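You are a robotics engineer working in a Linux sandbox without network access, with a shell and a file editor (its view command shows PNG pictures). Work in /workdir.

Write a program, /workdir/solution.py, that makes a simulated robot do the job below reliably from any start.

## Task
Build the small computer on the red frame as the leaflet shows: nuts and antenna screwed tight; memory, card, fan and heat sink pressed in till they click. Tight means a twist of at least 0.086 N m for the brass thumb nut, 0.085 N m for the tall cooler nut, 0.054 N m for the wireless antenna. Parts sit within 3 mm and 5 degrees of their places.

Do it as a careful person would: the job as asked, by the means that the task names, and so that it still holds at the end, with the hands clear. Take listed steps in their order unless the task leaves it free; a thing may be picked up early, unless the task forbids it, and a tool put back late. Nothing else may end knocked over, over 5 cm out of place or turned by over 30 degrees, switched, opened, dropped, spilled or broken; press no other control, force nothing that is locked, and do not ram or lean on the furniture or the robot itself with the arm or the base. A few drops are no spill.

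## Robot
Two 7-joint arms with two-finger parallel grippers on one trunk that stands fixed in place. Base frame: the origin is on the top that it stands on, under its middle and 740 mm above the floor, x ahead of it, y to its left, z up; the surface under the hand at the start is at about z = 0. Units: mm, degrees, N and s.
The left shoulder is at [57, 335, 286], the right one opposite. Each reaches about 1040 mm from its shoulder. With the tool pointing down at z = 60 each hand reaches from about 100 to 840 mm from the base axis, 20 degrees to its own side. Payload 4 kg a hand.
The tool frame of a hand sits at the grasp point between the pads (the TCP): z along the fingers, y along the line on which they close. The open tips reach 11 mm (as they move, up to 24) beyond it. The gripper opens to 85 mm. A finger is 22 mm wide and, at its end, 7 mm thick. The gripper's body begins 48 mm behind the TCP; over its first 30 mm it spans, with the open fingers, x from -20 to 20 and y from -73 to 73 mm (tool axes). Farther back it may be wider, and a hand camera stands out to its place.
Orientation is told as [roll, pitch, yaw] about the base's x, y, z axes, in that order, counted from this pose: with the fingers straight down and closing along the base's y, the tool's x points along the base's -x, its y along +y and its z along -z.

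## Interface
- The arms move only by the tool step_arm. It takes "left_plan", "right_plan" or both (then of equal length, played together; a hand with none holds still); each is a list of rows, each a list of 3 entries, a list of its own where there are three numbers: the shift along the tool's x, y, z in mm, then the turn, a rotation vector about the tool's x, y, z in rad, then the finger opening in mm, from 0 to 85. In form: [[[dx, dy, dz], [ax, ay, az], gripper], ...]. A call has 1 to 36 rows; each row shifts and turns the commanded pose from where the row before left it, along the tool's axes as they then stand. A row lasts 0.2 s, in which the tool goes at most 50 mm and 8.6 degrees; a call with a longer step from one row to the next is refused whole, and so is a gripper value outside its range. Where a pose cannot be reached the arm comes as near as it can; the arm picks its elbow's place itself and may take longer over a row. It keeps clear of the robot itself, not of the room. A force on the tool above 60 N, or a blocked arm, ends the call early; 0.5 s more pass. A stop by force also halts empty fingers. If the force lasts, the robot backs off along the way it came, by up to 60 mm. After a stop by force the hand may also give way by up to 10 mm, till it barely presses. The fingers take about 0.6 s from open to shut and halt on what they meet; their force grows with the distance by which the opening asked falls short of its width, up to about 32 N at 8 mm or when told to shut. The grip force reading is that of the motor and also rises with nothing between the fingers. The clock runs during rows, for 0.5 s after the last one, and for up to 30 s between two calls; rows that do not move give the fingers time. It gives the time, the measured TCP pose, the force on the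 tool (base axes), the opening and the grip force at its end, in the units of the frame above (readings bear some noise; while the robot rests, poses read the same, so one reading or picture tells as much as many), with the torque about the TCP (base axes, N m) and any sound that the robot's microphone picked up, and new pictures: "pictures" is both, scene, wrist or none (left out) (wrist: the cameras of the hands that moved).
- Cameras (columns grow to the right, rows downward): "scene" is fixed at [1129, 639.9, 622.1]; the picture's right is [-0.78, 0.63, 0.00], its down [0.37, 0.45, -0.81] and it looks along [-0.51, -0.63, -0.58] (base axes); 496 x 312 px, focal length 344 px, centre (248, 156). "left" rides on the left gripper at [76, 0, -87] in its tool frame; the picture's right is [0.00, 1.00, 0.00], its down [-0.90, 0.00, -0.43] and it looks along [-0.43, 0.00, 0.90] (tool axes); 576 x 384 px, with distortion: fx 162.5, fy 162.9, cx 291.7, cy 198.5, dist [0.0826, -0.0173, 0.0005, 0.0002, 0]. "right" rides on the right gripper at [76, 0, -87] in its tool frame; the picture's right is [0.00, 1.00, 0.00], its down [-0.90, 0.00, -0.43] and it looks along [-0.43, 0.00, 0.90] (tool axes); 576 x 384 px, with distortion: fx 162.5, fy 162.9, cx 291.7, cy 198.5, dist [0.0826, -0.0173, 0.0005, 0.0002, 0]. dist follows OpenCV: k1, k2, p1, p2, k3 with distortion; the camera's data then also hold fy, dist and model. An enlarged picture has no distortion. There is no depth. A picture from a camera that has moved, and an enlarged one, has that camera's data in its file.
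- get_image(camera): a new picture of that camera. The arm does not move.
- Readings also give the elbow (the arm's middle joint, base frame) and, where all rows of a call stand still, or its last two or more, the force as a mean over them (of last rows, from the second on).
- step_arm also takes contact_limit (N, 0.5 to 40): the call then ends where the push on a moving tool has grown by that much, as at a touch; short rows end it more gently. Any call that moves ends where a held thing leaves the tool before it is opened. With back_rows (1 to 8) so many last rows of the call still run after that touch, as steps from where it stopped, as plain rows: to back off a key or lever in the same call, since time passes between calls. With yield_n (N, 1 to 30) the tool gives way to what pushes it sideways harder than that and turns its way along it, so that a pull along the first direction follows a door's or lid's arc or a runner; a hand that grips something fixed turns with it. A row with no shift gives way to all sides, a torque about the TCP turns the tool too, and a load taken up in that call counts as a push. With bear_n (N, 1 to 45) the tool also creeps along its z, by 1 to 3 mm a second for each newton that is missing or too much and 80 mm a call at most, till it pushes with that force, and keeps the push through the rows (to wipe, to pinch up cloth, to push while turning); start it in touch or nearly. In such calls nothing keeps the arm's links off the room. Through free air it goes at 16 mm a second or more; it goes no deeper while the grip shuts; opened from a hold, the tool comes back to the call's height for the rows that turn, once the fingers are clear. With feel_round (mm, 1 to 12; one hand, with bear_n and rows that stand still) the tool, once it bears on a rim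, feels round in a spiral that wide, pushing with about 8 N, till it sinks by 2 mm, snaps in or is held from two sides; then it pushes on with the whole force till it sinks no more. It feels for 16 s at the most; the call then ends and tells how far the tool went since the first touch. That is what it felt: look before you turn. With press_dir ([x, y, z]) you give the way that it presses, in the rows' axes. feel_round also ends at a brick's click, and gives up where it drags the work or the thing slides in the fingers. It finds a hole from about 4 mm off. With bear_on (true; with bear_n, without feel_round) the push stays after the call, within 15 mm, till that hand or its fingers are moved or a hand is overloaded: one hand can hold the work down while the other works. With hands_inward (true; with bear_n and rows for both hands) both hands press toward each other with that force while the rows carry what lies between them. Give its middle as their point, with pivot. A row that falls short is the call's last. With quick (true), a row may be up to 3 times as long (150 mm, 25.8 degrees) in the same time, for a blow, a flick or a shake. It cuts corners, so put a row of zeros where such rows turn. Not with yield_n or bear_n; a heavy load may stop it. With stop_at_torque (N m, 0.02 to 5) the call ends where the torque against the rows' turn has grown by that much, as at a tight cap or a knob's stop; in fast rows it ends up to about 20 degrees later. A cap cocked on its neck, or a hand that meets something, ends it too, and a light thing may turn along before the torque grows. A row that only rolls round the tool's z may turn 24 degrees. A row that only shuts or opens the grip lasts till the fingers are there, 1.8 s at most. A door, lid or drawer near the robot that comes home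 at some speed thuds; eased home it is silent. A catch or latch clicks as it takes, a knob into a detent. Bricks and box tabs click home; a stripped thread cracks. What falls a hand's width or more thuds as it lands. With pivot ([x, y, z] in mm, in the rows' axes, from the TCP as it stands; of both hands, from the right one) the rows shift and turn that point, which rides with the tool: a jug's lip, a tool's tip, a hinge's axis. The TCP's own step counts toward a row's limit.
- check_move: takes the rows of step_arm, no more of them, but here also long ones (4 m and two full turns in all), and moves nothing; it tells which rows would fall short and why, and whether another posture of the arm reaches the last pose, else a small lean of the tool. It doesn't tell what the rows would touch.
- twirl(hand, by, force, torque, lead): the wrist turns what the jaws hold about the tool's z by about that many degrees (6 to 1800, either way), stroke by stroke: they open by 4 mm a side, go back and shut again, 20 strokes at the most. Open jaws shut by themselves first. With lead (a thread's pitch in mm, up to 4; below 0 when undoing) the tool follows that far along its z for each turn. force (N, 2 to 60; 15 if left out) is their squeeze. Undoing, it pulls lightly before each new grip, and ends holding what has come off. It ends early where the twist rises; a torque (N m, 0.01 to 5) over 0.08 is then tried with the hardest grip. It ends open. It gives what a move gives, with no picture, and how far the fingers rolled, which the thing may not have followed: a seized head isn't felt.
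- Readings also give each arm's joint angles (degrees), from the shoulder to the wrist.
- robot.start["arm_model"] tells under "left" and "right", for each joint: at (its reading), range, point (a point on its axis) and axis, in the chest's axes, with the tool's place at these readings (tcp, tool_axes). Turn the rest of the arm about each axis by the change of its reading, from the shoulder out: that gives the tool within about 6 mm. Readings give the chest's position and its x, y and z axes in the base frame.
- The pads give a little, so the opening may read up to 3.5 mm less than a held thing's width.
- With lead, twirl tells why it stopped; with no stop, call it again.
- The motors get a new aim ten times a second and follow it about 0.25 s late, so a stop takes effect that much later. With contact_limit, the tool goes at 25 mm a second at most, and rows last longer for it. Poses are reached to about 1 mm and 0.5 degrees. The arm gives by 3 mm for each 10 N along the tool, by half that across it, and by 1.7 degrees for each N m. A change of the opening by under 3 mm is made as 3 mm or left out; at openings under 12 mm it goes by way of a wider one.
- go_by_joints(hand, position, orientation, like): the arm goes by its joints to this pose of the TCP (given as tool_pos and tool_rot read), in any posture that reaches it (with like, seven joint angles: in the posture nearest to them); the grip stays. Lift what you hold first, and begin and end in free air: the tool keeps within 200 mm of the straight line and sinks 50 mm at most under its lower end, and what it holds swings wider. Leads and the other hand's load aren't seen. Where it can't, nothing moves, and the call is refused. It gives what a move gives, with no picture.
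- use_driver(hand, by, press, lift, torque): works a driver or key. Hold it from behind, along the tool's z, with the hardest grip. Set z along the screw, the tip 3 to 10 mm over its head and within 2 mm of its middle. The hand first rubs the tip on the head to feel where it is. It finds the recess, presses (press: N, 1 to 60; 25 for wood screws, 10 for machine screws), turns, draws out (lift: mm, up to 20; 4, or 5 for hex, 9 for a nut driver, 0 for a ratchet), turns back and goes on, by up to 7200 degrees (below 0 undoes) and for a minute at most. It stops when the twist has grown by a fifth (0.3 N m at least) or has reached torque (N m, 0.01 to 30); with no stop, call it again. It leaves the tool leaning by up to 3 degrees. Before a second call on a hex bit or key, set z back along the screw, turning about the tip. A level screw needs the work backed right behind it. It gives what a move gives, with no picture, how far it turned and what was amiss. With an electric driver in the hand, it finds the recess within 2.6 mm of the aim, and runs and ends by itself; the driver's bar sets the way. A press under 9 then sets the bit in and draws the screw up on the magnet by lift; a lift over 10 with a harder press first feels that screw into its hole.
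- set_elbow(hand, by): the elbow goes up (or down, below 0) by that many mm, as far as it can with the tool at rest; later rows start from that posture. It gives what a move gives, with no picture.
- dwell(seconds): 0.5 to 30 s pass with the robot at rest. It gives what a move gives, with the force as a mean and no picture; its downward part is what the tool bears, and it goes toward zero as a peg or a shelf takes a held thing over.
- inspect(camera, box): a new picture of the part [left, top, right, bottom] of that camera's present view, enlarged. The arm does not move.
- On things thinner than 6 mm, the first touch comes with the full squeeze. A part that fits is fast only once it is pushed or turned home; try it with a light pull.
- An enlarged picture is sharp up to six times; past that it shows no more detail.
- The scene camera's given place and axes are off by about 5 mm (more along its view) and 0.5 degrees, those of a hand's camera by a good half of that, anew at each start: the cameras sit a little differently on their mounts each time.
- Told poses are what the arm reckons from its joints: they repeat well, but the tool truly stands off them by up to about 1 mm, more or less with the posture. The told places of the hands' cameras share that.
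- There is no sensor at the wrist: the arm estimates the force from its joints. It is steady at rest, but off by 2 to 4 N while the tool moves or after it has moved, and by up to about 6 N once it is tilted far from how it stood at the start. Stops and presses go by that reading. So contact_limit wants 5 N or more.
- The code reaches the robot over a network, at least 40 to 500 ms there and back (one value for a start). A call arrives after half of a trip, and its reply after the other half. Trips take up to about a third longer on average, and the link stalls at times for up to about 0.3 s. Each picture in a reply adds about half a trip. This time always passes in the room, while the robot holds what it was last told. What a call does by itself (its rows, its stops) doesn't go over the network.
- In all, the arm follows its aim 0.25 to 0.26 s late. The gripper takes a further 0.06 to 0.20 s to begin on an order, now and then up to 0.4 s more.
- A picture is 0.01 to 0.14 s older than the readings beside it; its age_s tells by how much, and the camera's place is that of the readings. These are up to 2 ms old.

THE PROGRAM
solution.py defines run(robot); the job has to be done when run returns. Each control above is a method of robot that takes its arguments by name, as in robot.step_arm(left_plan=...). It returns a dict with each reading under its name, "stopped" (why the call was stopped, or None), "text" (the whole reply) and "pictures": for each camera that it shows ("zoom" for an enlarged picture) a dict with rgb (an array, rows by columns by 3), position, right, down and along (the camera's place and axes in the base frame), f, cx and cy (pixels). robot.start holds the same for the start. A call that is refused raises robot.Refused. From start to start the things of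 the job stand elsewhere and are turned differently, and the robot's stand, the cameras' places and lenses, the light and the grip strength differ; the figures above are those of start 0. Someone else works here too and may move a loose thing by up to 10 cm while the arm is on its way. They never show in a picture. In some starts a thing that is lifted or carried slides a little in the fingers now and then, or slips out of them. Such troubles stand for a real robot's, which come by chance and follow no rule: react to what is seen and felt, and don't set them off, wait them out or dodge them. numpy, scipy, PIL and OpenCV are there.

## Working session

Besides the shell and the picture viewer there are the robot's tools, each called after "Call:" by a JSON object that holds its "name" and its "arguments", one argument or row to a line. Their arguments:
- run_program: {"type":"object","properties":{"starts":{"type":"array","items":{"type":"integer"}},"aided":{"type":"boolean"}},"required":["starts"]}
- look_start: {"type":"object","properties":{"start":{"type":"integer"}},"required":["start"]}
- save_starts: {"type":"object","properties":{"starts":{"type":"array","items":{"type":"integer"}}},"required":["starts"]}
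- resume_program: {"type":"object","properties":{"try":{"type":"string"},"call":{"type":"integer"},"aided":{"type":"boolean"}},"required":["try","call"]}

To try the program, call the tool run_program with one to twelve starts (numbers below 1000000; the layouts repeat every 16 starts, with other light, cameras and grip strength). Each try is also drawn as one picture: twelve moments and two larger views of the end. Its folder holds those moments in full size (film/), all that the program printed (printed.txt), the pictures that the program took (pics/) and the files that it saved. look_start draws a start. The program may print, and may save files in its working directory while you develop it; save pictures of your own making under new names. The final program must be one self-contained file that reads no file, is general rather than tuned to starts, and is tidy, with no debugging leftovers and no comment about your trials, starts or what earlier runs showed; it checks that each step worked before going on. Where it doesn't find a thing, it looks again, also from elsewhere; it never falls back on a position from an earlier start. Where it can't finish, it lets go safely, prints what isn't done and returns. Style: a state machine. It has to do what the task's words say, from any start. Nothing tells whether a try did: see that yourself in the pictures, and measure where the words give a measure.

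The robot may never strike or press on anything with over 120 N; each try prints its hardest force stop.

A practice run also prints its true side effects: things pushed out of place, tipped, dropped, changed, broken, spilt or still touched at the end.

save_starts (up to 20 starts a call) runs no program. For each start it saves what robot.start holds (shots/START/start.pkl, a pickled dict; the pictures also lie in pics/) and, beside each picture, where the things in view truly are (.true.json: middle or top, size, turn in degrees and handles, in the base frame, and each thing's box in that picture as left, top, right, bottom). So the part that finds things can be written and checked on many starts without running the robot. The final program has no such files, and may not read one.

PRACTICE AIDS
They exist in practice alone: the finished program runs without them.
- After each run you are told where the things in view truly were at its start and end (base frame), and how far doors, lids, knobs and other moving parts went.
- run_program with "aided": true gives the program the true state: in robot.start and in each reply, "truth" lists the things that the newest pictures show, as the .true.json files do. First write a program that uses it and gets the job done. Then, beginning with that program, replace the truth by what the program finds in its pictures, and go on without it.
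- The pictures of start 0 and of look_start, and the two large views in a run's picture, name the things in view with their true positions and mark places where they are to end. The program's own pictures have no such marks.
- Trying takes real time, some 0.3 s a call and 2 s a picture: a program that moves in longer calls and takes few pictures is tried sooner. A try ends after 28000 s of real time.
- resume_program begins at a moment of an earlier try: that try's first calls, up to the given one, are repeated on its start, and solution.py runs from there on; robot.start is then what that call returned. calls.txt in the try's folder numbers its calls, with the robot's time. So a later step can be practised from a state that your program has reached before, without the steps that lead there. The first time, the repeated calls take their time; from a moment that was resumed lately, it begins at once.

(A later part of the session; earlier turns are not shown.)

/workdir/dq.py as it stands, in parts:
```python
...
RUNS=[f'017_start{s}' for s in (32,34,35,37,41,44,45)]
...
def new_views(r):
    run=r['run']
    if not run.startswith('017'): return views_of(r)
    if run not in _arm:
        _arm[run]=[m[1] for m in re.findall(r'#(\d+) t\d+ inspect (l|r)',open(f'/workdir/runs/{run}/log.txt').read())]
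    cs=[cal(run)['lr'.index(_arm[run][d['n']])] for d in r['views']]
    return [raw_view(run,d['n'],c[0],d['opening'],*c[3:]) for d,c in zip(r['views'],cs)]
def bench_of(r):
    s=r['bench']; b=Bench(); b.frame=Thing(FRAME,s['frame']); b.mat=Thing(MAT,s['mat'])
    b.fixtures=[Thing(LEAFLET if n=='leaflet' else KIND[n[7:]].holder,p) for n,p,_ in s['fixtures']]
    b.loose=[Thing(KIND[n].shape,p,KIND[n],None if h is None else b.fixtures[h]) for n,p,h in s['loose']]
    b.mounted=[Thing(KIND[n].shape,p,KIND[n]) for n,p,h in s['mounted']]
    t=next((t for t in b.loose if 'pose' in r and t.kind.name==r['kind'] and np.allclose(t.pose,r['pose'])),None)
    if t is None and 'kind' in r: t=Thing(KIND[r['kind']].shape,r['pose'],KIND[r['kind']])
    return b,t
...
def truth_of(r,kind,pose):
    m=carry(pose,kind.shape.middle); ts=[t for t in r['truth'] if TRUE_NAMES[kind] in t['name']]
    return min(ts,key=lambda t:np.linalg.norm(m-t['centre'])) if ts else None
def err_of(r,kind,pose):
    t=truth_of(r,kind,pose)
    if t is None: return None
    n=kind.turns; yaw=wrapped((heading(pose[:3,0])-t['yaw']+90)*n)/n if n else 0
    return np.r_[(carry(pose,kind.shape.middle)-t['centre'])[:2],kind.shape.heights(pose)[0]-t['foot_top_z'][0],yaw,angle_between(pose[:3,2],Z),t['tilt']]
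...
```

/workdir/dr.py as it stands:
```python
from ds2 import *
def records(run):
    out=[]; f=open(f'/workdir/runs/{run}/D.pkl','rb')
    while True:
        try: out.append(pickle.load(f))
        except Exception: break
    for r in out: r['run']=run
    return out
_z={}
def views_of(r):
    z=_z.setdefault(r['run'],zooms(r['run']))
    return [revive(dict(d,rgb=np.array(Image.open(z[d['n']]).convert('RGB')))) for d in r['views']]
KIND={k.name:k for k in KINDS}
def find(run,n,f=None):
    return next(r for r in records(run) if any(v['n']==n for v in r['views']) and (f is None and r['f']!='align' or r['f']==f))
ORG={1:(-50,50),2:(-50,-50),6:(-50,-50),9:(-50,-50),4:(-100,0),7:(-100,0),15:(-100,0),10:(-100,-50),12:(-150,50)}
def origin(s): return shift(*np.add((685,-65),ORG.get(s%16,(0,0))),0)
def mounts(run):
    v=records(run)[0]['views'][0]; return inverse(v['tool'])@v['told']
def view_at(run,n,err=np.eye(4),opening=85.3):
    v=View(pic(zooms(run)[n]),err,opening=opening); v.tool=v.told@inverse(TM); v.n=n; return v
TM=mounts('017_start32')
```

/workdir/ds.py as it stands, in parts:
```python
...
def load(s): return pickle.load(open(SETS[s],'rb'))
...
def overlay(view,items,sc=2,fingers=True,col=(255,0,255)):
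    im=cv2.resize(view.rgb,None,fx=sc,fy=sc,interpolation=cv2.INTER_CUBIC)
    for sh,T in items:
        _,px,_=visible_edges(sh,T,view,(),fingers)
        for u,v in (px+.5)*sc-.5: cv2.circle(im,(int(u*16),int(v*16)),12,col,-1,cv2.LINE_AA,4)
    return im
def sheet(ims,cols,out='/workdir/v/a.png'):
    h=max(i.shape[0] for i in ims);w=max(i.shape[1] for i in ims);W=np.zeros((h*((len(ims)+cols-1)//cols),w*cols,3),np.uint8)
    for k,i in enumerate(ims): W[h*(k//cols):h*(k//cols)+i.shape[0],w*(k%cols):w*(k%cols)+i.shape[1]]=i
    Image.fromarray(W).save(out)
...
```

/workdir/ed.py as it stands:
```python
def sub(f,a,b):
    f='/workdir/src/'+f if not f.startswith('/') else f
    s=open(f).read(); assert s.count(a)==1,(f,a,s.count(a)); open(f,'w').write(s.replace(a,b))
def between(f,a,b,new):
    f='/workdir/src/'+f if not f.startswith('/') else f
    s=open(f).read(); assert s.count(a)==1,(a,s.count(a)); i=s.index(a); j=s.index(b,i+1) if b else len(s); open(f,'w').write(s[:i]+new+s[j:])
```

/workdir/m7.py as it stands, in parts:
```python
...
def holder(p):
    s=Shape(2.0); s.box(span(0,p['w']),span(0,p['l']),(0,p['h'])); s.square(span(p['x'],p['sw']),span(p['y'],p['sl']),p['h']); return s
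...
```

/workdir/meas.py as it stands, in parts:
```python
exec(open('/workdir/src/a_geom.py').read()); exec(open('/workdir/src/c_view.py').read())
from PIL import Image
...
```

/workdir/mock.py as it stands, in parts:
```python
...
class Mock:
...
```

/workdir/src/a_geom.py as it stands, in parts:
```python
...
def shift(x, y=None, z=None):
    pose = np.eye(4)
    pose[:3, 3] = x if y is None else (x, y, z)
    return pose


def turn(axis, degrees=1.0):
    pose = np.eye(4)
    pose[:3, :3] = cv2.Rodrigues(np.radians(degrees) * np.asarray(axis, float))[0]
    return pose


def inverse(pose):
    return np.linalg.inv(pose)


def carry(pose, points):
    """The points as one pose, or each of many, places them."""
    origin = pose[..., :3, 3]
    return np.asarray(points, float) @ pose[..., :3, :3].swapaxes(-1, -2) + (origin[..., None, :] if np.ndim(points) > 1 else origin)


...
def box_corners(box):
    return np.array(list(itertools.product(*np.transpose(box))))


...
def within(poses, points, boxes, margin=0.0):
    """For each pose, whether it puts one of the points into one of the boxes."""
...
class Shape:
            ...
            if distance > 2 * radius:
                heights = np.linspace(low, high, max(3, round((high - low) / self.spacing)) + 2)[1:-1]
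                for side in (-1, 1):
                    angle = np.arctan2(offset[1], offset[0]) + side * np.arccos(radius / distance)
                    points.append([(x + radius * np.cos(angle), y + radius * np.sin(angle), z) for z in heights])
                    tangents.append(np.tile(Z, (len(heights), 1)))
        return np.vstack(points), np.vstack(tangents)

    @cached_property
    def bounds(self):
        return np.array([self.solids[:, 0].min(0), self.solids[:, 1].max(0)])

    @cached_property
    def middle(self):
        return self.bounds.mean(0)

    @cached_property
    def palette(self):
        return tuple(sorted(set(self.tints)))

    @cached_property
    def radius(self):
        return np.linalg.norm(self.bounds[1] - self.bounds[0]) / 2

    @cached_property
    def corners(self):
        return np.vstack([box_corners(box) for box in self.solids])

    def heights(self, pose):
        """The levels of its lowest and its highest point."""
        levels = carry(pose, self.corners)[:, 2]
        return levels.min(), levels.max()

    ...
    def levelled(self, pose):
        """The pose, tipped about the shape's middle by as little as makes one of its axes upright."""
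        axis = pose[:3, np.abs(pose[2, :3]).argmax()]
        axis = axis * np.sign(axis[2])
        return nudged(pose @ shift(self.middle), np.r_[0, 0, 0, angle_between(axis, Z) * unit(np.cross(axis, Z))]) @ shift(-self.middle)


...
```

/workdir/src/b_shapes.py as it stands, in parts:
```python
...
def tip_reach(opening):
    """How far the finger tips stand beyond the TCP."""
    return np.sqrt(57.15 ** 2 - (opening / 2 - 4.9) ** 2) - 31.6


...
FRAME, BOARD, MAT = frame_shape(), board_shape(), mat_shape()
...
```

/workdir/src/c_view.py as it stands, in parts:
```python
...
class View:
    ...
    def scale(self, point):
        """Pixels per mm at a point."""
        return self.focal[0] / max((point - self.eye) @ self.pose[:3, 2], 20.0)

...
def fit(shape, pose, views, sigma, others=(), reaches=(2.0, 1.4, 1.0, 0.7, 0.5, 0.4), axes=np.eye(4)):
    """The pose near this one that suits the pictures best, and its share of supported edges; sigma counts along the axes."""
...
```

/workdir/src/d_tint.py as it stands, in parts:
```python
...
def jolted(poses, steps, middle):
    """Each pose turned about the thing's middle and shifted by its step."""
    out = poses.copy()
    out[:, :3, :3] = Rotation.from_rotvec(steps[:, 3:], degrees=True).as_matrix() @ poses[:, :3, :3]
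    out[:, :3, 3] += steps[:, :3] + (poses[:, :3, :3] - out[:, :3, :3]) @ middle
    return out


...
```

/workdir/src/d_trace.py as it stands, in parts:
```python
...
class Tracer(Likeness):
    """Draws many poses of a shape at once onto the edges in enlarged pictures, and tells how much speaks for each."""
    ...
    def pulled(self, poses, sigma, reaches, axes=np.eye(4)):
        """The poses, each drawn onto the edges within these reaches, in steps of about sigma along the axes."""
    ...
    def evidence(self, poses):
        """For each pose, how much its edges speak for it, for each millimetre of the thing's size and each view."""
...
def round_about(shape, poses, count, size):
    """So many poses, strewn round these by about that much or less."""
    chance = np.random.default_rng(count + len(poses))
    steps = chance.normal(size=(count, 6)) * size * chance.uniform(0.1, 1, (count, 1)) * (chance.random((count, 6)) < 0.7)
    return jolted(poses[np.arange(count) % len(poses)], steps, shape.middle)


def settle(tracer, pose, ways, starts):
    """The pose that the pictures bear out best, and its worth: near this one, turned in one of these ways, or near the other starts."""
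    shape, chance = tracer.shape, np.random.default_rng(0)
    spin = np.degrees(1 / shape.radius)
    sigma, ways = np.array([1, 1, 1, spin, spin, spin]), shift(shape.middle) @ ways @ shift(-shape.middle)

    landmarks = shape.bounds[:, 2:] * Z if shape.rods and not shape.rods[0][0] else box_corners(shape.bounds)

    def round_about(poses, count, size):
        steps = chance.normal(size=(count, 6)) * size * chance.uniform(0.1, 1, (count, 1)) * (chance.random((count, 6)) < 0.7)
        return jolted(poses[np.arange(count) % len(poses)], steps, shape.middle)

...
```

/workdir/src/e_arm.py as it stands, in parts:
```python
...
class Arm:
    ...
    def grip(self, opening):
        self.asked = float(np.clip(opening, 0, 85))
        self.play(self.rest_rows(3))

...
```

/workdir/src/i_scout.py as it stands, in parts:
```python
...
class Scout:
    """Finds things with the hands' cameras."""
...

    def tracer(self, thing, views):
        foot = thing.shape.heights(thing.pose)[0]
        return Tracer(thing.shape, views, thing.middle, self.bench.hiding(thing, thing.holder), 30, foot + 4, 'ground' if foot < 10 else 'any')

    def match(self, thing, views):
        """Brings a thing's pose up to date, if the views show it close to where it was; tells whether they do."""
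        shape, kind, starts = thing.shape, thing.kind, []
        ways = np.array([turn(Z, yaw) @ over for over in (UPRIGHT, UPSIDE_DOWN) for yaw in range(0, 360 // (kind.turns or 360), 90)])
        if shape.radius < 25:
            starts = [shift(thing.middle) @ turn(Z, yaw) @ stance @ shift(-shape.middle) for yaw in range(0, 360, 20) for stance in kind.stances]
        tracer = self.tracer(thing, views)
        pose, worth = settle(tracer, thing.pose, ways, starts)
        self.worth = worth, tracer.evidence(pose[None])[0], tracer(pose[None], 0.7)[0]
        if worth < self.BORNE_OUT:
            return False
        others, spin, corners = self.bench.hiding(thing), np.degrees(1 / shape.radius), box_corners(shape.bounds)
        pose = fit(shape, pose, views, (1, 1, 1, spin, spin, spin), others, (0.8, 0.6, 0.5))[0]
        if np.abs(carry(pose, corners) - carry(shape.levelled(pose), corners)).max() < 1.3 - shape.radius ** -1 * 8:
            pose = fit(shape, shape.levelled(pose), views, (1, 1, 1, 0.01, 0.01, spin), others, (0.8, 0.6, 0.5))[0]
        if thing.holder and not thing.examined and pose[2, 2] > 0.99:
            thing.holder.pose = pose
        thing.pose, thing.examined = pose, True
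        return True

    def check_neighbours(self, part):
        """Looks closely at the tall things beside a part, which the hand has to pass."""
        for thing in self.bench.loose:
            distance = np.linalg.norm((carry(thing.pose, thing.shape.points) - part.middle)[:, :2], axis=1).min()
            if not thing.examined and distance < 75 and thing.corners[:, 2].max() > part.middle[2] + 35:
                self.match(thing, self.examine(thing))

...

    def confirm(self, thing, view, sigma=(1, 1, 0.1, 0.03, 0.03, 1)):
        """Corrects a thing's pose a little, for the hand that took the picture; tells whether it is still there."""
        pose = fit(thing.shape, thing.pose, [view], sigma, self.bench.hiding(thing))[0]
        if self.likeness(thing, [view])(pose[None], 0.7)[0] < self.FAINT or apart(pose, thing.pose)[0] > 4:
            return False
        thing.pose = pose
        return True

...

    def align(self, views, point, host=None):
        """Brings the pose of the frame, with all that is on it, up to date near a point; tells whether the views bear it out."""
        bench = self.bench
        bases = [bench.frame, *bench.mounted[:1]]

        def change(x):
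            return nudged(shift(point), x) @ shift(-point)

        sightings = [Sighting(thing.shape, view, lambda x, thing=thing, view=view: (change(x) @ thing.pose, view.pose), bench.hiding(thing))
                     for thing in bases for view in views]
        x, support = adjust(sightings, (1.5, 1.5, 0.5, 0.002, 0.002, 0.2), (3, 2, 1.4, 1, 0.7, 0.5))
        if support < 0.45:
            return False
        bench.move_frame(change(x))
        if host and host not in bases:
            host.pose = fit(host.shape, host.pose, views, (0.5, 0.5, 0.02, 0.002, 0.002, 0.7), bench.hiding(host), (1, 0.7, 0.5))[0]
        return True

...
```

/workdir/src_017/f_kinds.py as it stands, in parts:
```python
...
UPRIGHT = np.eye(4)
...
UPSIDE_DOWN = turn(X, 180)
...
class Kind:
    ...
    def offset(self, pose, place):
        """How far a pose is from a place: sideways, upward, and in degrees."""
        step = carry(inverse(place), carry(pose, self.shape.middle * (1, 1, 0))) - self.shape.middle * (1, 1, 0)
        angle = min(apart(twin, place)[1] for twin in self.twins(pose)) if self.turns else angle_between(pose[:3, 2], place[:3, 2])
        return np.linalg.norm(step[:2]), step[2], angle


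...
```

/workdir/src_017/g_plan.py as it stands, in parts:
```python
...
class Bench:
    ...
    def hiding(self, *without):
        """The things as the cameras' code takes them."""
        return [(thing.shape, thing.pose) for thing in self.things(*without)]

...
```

```bash
cd /workdir && cat > /tmp/e2.py <<'EOF'
from ed import *
between('d_trace.py',"def settle(tracer, pose, ways, starts):",None,'''def settle(tracer, pose, ways, starts, upright):
    """The pose that the pictures bear out best, and its worth: near this one, turned in one of these ways, or near the other starts.

    A pose on its side has to be worth so much more than an upright one.
    """
    shape, ways = tracer.shape, shift(tracer.shape.middle) @ ways @ shift(-tracer.shape.middle)

    def likely(poses, count):
        trials = round_about(shape, np.array(poses), 25 * count, (8, 8, 4, 25, 25, 8))
        return list(trials[np.argsort(-tracer(trials, 2.5, stride=3))[:count]])

    trials, best = [*round_about(shape, pose[None], 60, 5 * shape.step), *likely([*(pose @ ways), *(shape.levelled(pose) @ ways)], 200)], []
    trials = np.array(trials + (likely(starts, 100) if starts else []))
    for rounds in range(1, 8):
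        trials = np.array([*best, *tracer.pulled(trials, 2 * shape.step, (4, 2.8, 2, 1.4, 1, 0.6))])
        worths = tracer.worth(trials) - upright * np.minimum(1 - trials[:, 2, 2], 1)
        marks, free, best = carry(trials, shape.landmarks), worths.copy(), []
        while len(best) < 14 and np.isfinite(free).any():
            best.append(trials[free.argmax()])
            free[np.abs(marks - marks[free.argmax()]).max((1, 2)) < 2 + 0.3 * len(best)] = -np.inf
        if rounds >= 4 and worths.max() < worths[0] + 0.03:
            break
        trials = np.concatenate([round_about(shape, np.array(best[:1] * 3 + best[:3] + best), 180 + rounds, 6 * shape.step * (1, 1, 1, 1.5, 1.5, 1)),
                                 round_about(shape, best[0] @ ways, 50 + rounds, 4 * shape.step)])
    return best[0], worths.max()
''')
sub('a_geom.py','''    @cached_property
    def corners(self):
''','''    @cached_property
    def step(self):
        """Shifts and turns that move its farthest points by about a millimetre."""
        return np.repeat([1.0, np.degrees(1 / self.radius)], 3)

    @cached_property
    def landmarks(self):
        """Points that tell its poses apart; those of a round thing lie on its axis."""
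        return self.bounds * Z if self.rods and self.rods[0][:2] == (0, 0) else box_corners(self.bounds)

    @cached_property
    def corners(self):
''')
between('i_scout.py',"    def tracer(self, thing, views):","    def check_neighbours",'''    def tracer(self, thing, views):
        foot, frame = thing.shape.heights(thing.pose)[0], self.bench.frame
        on_frame = frame and within(inverse(frame.pose)[None], thing.middle[None] * (1, 1, 0) + 10 * Z, FRAME.solids[:1], 10)[0]
        return Tracer(thing.shape, views, thing.middle, self.bench.hiding(thing, thing.holder), 30, foot + 4,
                      'any' if on_frame or foot > 10 else 'ground')

    def match(self, thing, views):
        """Brings a thing's pose up to date, if the views show it close to where it was; tells whether they do."""
        shape, kind, starts = thing.shape, thing.kind, []
        ways = np.array([turn(Z, yaw) @ over for over in (UPRIGHT, UPSIDE_DOWN) for yaw in range(0, 360 // (kind.turns or 360), 90)])
        if shape.radius < 25:
            starts = [shift(thing.middle) @ turn(Z, yaw) @ stance @ shift(-shape.middle) for yaw in range(0, 360, 20) for stance in kind.stances]
        pose, worth = settle(self.tracer(thing, views), thing.pose, ways, starts, 0.04 if kind.topples else 0.12)
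        if worth < self.BORNE_OUT:
            return False
        others, fine = self.bench.hiding(thing), (0.8, 0.6, 0.5)
        pose = fit(shape, pose, views, shape.step, others, fine)[0]
        if np.abs(carry(pose, shape.landmarks) - carry(shape.levelled(pose), shape.landmarks)).max() < min(0.4 + shape.radius / 50, 1.2):
            pose = fit(shape, shape.levelled(pose), views, shape.step * (1, 1, 1, 0.01, 0.01, 1), others, fine)[0]
        if thing.holder and not thing.examined and pose[2, 2] > 0.99:
            thing.holder.pose = pose
        thing.pose, thing.examined = pose, True
        return True

''')
between('i_scout.py',"    def confirm(self, thing, view","    def align(",'''    def confirm(self, thing, view, freedom=(1, 1, 0.05, 0.02, 0.02, 1)):
        """Corrects a thing's pose a little, for the hand that took the picture; tells whether it is still there."""
        shape, tracer = thing.shape, self.tracer(thing, [view])
        sigma = shape.step * freedom
        trials = tracer.pulled(round_about(shape, thing.pose[None], 120, 8 * sigma), 2 * sigma, (3, 2, 1.4, 1, 0.6))
        moved = np.linalg.norm(carry(trials, shape.landmarks) - carry(thing.pose, shape.landmarks), axis=2).max(1)
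        worths = tracer.worth(trials) - 0.04 * np.minimum(moved, 5)
        if worths.max() < self.BORNE_OUT - 0.1 or moved[worths.argmax()] > 4:
            return False
        thing.pose = fit(shape, trials[worths.argmax()], [view], sigma, self.bench.hiding(thing), (0.8, 0.6, 0.5))[0]
        return True

    # -- what is in a hand, and where it goes

    def follow(self, load, view):
        """Notes how the held part has slid in the fingers; tells whether it is to be seen there."""
        shape, before = load.part.shape, view.tool @ (load.pose if load.shown is None else load.shown)
        tracer = Tracer(shape, [view], carry(before, shape.middle), ground='any')
        pads, sigma = view.tool @ shift(0, 0, tip_reach(load.grip.widths[0]) - 8), shape.step * (1, 0.15, 0.5, 0.05, 1, 0.05)
        slides = itertools.product(np.arange(-8, 9, 2), np.arange(-4, 17, 2), shape.step[4] * np.arange(-9, 10, 3))
        trials = pads @ np.array([shift(x, 0, z) @ turn(Y, angle) for x, z, angle in slides]) @ inverse(pads) @ before
        trials = tracer.pulled(trials, sigma, (1.6, 1.2, 0.8, 0.6), view.tool)
        moves = carry(trials, shape.landmarks) - carry(before, shape.landmarks)
        moved, aside = np.linalg.norm(moves, axis=2).max(1), np.linalg.norm(moves[..., :2].mean(1), axis=1)
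        self.dbg = trials, moved, aside, tracer.evidence(trials), tracer(trials, 1.0, stride=2), before
        return True

''')
EOF
PYTHONPATH=/workdir python3 /tmp/e2.py
cat > t38.py <<'EOF'
from dq import *
# confirm on records; also with displaced priors
rng=np.random.default_rng(1); m=Mock(0); n=0; tot=[]
for run in RUNS:
    for r in records(run):
        if r['f']!='confirm': continue
        b,t=bench_of(r); v=new_views(r)[0]; sc=Scout(m,None,b); kind=t.kind; p=t.pose; e0=err_of(r,kind,p); t0=time.process_time()
        fr=(1,1,.05,.02,.02,1) if p[2,3]<100 else (1,)*6
        ok=sc.confirm(t,v,fr); e=err_of(r,kind,t.pose); dt=time.process_time()-t0; w=sc.tracer(t,[v]).worth(t.pose[None])[0]; good=t.pose; line=''
        if ok:
          for d in (2.5,6,10,25):
            a=rng.uniform(0,6.28); t.pose=jolted(good[None],np.array([[d*np.cos(a),d*np.sin(a),0,0,0,rng.normal()*d*.3*kind.shape.step[3]]]),kind.shape.middle)[0]
            o=sc.confirm(t,v,fr); off=kind.offset(t.pose,good)[0]; line+=' '+('-' if not o else 'ok' if off<.7 else 'WRONG%.1f'%off)
        print('%s:%d %-14s %s w %.2f %s -> %s %.1fs%s'%(run[9:],v.n,kind.name[:14],' ' if ok else 'N',w,e0[:4].round(1) if e0 is not None else None,e[:4].round(1) if e is not None else None,dt,line),flush=True)
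EOF
OMP_NUM_THREADS=1 python3 t38.py | sed 's/  */ /g'
```

```text
32:42 motherboard w 0.73 [-0. 0.7 0.3 0. ] -> [1. 0. 0.2 0. ] 0.5s ok - - -
32:54 brass thumb nu w 0.94 [ 0.5 0.1 -1. 0. ] -> [ 0.3 -1. -1. 0. ] 0.2s ok - - -
32:63 brass thumb nu w 0.82 [ 0. 0.5 -0.5 0. ] -> [-0.3 -0.9 -0.5 0. ] 0.2s ok - - -
34:52 motherboard w 0.66 [ 0. 0.3 -1.5 -0.1] -> [ 0.1 0.7 -0.9 -0.3] 0.2s - - - -
34:60 memory module N w -0.46 [-0.7 0.8 1.9 0.4] -> [-0.7 0.8 1.9 0.4] 0.2s
34:66 memory module N w -0.33 [-0.8 0.2 1.4 0.4] -> [-0.8 0.2 1.4 0.4] 0.2s
34:106 graphics card N w -0.42 [157.4 147.8 17.5 -4.1] -> [157.4 147.8 17.5 -4.1] 0.2s
34:109 graphics card N w -0.59 [157.1 151.5 16.9 178.4] -> [157.1 151.5 16.9 178.4] 0.2s
34:114 antenna w 0.59 [-0.6 0.1 0. 0. ] -> [-0.3 -1.3 0.1 0. ] 0.2s ok - - -
35:42 motherboard w 0.69 [ 0.2 -0.3 0.1 -0.1] -> [ 0.3 -0.1 0.1 -0.1] 0.3s ok - - -
35:50 heat sink w 1.45 [-0.1 -0.5 -0.2 0.6] -> [ 0.7 -0.1 0.1 0.6] 0.2s ok - - -
35:56 heat sink w 1.71 [-0.2 -1. 0.3 -0.1] -> [ 0.1 0.3 0.1 -0.4] 0.2s ok - - -
35:65 heat sink w 1.16 [-1.3 -2.3 -0.5 -0.1] -> [ 0. -0.2 -0. -0.3] 0.2s ok - - -
35:71 processor w 0.85 [-0.1 -0.6 -0.7 0.2] -> [ 0.9 -0.6 -0.3 0.1] 0.2s ok - - -
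35:76 processor N w -0.04 [-1. -0.1 4.1 0.3] -> [-1. -0.1 4.1 0.3] 0.2s
35:79 processor w 0.70 [-0.3 -0.8 -0.7 -0.2] -> [ 0.4 -1. -0.5 -0.3] 0.2s ok - - -
35:84 processor w 0.82 [-0.5 -0.5 -0.1 -0.5] -> [ 0. -0. -0.2 -0.5] 0.2s ok - - -
35:92 cooler N w -2.61 [-90. 26.8 -2.1 6.9] -> [-90. 26.8 -2.1 6.9] 0.2s
35:99 cooler w 0.36 [-0.2 0.1 -2.7 0.2] -> [ 0.3 -1.4 -2.8 0.3] 0.2s ok - - -
35:107 fan w 1.49 [-0.2 -0.3 0.2 -0.6] -> [ 0.5 -0. 0.1 -0.7] 0.2s ok - - -
37:42 motherboard w 0.56 [-0.8 -0.2 0.1 0. ] -> [ 0.2 -0.1 -0. -0.1] 0.3s ok - - -
37:50 graphics card N w 0.03 [-0.6 -0. 3.7 0.2] -> [-0.6 -0. 3.7 0.2] 0.2s
37:61 antenna w 0.60 [ 0.3 0.2 -1.1 0. ] -> [ 0.2 -0.5 -1.1 0. ] 0.2s ok - - -
37:70 drive w 0.60 [ 0.5 -0.1 -1. 0.2] -> [-0.1 -0.8 -0.9 0.1] 0.2s ok - - -
37:79 power supply w 0.78 [ 0.6 0.2 -0.5 0.1] -> [ 0.5 -0.3 -0.6 0.1] 0.2s ok - - -
37:88 power supply w 0.60 [ 1.1 -0.3 -0.2 0.4] -> [ 0.6 -0.6 0.1 0.4] 0.2s ok - - -
37:96 memory module N w -0.06 [ 3.8 0.1 -0. 0.2] -> [ 3.8 0.1 -0. 0.2] 0.2s
41:42 motherboard w 0.74 [-0.2 0.5 0.9 -0. ] -> [ 0.3 -0.5 0.6 -0. ] 0.3s ok - - -
41:50 processor w 0.75 [-0.3 -0. -0.2 0.3] -> [ 0.5 -0.7 -0. 0.3] 0.2s ok - - -
41:57 processor w 0.56 [0.6 1.1 2. 0. ] -> [0.5 1.2 1.7 0.2] 0.2s ok - - -
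41:65 cooler N w -0.47 [-0. 1.3 0.2 0.2] -> [-0. 1.3 0.2 0.2] 0.2s
41:76 cooler N w -1.16 [-2.3 -5.2 11.7 88.8] -> [-2.3 -5.2 11.7 88.8] 0.2s
41:87 cooler w 0.64 [-0.1 0.4 1.7 -0.4] -> [ 0. 0.4 1.4 -0.6] 0.3s ok - - -
41:98 tall cooler nu w 0.62 [-0. 1.1 1.7 0. ] -> [0.7 0.9 1.7 0. ] 0.3s ok - - -
41:112 tall cooler nu w 0.58 [-0.5 0. -0.6 0. ] -> [-0.5 -0.8 -0.6 0. ] 0.2s ok - - -
44:46 drive w 0.16 [-0.4 0.2 -0.5 -0.2] -> [-0.3 -0.2 -0.5 0.3] 0.2s - - - -
44:54 drive w 0.17 [-0.4 0. -0.8 -0.2] -> [-0.4 -0.1 -0.8 -0.2] 0.2s - - - -
44:63 drive N w -0.09 [ 2.5 -1.9 6.2 -2.2] -> [ 2.5 -1.9 6.2 -2.2] 0.2s
44:72 drive w 0.14 [-0.7 0.2 1.2 -0.1] -> [-0.9 0.2 1.2 -0.1] 0.2s - - - -
44:78 power supply w 0.73 [ 0.3 -0.2 -0.5 -0.2] -> [ 0.3 -0.3 -0.5 -0.1] 0.2s ok - - -
44:87 power supply w 0.56 [ 0.6 -0.5 0.3 -0.3] -> [ 1. -0. 0.2 -0.3] 0.2s ok - - -
44:96 power supply w 0.67 [ 0.5 -0.3 0.2 -0.5] -> [ 0.8 0.1 0.1 -0.5] 0.2s ok - - -
44:104 motherboard w 0.63 [-0.3 -1.7 0.2 -0.3] -> [ 0.5 0.2 0.1 -0.2] 0.3s ok - - -
44:112 graphics card w 0.47 [ -0.9 -1.8 -0.4 169.6] -> [ 0. 0.1 0.3 170. ] 0.3s ok - - -
44:115 graphics card N w 0.19 [-0.8 -1. 4.7 -0.3] -> [-0.8 -1. 4.7 -0.3] 0.2s
45:46 motherboard w 0.69 [-2.5 -0.4 0.7 0.2] -> [-0.3 0. 0.5 0.2] 0.3s ok - - -
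45:57 brass thumb nu N w -0.99 [-2.4 -0.5 1.3 0. ] -> [-2.4 -0.5 1.3 0. ] 0.2s
45:60 brass thumb nu N w -0.97 [-2.1 -0.1 -3. 0. ] -> [-2.1 -0.1 -3. 0. ] 0.2s
45:63 brass thumb nu N w -0.99 [-2. -0.4 -4.5 0. ] -> [-2. -0.4 -4.5 0. ] 0.2s
45:66 brass thumb nu N w -0.95 [-2.6 -0.3 -3.6 0. ] -> [-2.6 -0.3 -3.6 0. ] 0.2s
45:69 brass thumb nu N w -0.93 [-2.7 -0.4 -4.7 0. ] -> [-2.7 -0.4 -4.7 0. ] 0.2s
45:72 brass thumb nu N w -0.99 [-2. -1.2 -5.2 0. ] -> [-2. -1.2 -5.2 0. ] 0.2s
```

```bash
cd /workdir && cat > t38.py <<'EOF'
from dq import *
# confirm after the new match; also with displaced priors
rng=np.random.default_rng(1); m=Mock(0); n=0; tot=[]
for run in RUNS:
    last={}
    for r in records(run):
        if r['f']=='match': last[r['kind']]=r
        if r['f']!='confirm': continue
        b,t=bench_of(r); v=new_views(r)[0]; sc=Scout(m,None,b); kind=t.kind
        if t.pose[2,3]>100: continue
        q=last[r['kind']]; found=sc.match(t,new_views(q)); p=t.pose; e0=err_of(r,kind,p)
        ok=sc.confirm(t,v); e=err_of(r,kind,t.pose); w=sc.tracer(t,[v]).worth(t.pose[None])[0]; good=t.pose; line=''
        if ok:
          for d in (2.5,6,10,25):
            a=rng.uniform(0,6.28); t.pose=jolted(good[None],np.array([[d*np.cos(a),d*np.sin(a),0,0,0,rng.normal()*d*.3*kind.shape.step[3]]]),kind.shape.middle)[0]
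            o=sc.confirm(t,v); off=kind.offset(t.pose,good)[0]; line+=' '+('-' if not o else 'ok' if off<.7 else 'WRONG%.1f'%off)
        if not ok or w<.45 or 'WRONG' in line: print('%s:%d %-14s %d %s w %.2f %s -> %s %s'%(run[9:],v.n,kind.name[:14],found,' ' if ok else 'N',w,e0[:4].round(1) if e0 is not None else None,e[:4].round(1) if e is not None else None,line),flush=True)
        if ok: tot.append(np.r_[e0[:3],e[:3],carry(inverse(v.tool),carry(good,kind.shape.middle))-carry(inverse(v.tool),carry(p,kind.shape.middle))])
tot=np.array(tot); print(tot.mean(0),tot.std(0))
EOF
cat > t39.py <<'EOF'
from dq import *
# follow: look at evidence for stay against slides
m=Mock(0); out=[]
for run in RUNS:
    first=None
    for r in records(run):
        if r['f']=='confirm': first=None
        if r['f']!='follow': continue
        kind=KIND[r['kind']]; v=new_views(r)[0]
        if r['shown'] is None: first=r['pose']
        out.append((run,v.n,kind.name,r['shown'] is None,first,r['width'],{k:x for k,x in v.__dict__.items() if k not in('smooth','hsv','edges')},truth_of(r,kind,v.tool@first)))
pickle.dump(out,open('v/follow.pkl','wb')); print(len(out))
EOF
(OMP_NUM_THREADS=1 python3 t38.py | sed 's/  */ /g') & OMP_NUM_THREADS=1 python3 t39.py; wait
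```

```text
146
34:60 memory module 1 w 0.16 [-0.4 -0.8 1.1 0.4] -> [-0.1 -1.3 0.9 0.6] - - - -
34:66 memory module 1 w 0.14 [-0.2 -1.2 -0.2 0.3] -> [-0.1 -1.3 -0.2 0.5] - - - -
34:106 graphics card 0 N w -0.42 [157.4 147.8 17.5 -4.1] -> [157.4 147.8 17.5 -4.1] 
34:109 graphics card 0 N w -0.59 [157.1 151.5 16.9 178.4] -> [157.1 151.5 16.9 178.4] 
35:92 cooler 1 N w -2.81 [-89.8 27.2 -0.7 5.9] -> [-89.8 27.2 -0.7 5.9] 
37:50 graphics card 1 N w 0.03 [ 0.5 -0.2 1.3 0.1] -> [ 0.5 -0.2 1.3 0.1] 
37:96 memory module 1 N w 0.08 [ 0.4 -0.5 -0.2 0.1] -> [ 0.4 -0.5 -0.2 0.1] 
41:76 cooler 0 N w -1.16 [-2.3 -5.2 11.7 88.8] -> [-2.3 -5.2 11.7 88.8] 
44:46 drive 0 w 0.16 [-0.4 0.2 -0.5 -0.2] -> [-0.3 -0.2 -0.5 0.3] - - - -
44:54 drive 1 w 0.16 [-0.2 -0.2 -1.4 -0.1] -> [-0.4 0.1 -1.4 -0.2] - - - -
44:63 drive 1 w 0.34 [-0.5 0.5 -1.1 0. ] -> [-0.5 0.4 -1.1 -0. ] ok - - -
44:72 drive 1 w 0.19 [-0.9 -0.6 -0.1 -0.5] -> [-0.6 -0.2 -0.3 -0.6] - - - -
45:57 brass thumb nu 1 N w -0.99 [-0.3 -0.2 2. 0. ] -> [-0.3 -0.2 2. 0. ] 
45:60 brass thumb nu 1 N w -0.59 [-0.1 0.1 2.7 0. ] -> [-0.1 0.1 2.7 0. ] 
45:63 brass thumb nu 1 N w -1.26 [0. 0. 2.9 0. ] -> [0. 0. 2.9 0. ] 
45:66 brass thumb nu 1 N w -0.13 [-0.1 -0.4 3. 0. ] -> [-0.1 -0.4 3. 0. ] 
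45:69 brass thumb nu 1 N w -0.45 [-0.1 -0.5 2.4 0. ] -> [-0.1 -0.5 2.4 0. ] 
45:72 brass thumb nu 1 N w -0.99 [-0. -0.5 3. 0. ] -> [-0. -0.5 3. 0. ] 
[ 0.06 -0.34 -0.28 0.19 -0.34 -0.24 0.1 -0.02 -0.06] [0.43 0.46 0.52 0.41 0.52 0.46 0.23 0.19 0.15]
```

```bash
cd /workdir && cat > t40.py <<'EOF'
from dq import *
m=Mock(0); ims=[]
for a in sys.argv[1:]:
    s,n=map(int,a.split(':')); run=f'017_start{s}'; last={}
    for r in records(run):
        if r['f']=='match': last[r['kind']]=r
        if r['f']=='confirm' and r['views'][0]['n']==n: break
    b,t=bench_of(r); v=new_views(r)[0]; sc=Scout(m,None,b); sc.match(t,new_views(last[r['kind']])); tr=sc.tracer(t,[v])
    print(a,tr.evidence(t.pose[None]),tr(t.pose[None],1.0),v.opening,v.scale(t.middle))
    ims.append(overlay(v,[(t.shape,t.pose)],1))
sheet(ims,3)
EOF
OMP_NUM_THREADS=1 python3 t40.py 34:60 37:50 37:96 44:46 45:57 45:66
```

```text
34:60 [0.17] [0.52] 14.8 2.3226900054895987
37:50 [0.29] [0.38] 24.4 2.055644255409396
37:96 [0.17] [0.52] 14.8 2.2963994772164003
44:46 [0.12] [0.61] 14.1 2.8138182073829126
45:57 [0.] [0.12] 22.8 6.533541698585901
45:66 [0.15] [0.37] 22.8 6.736597453876847
```

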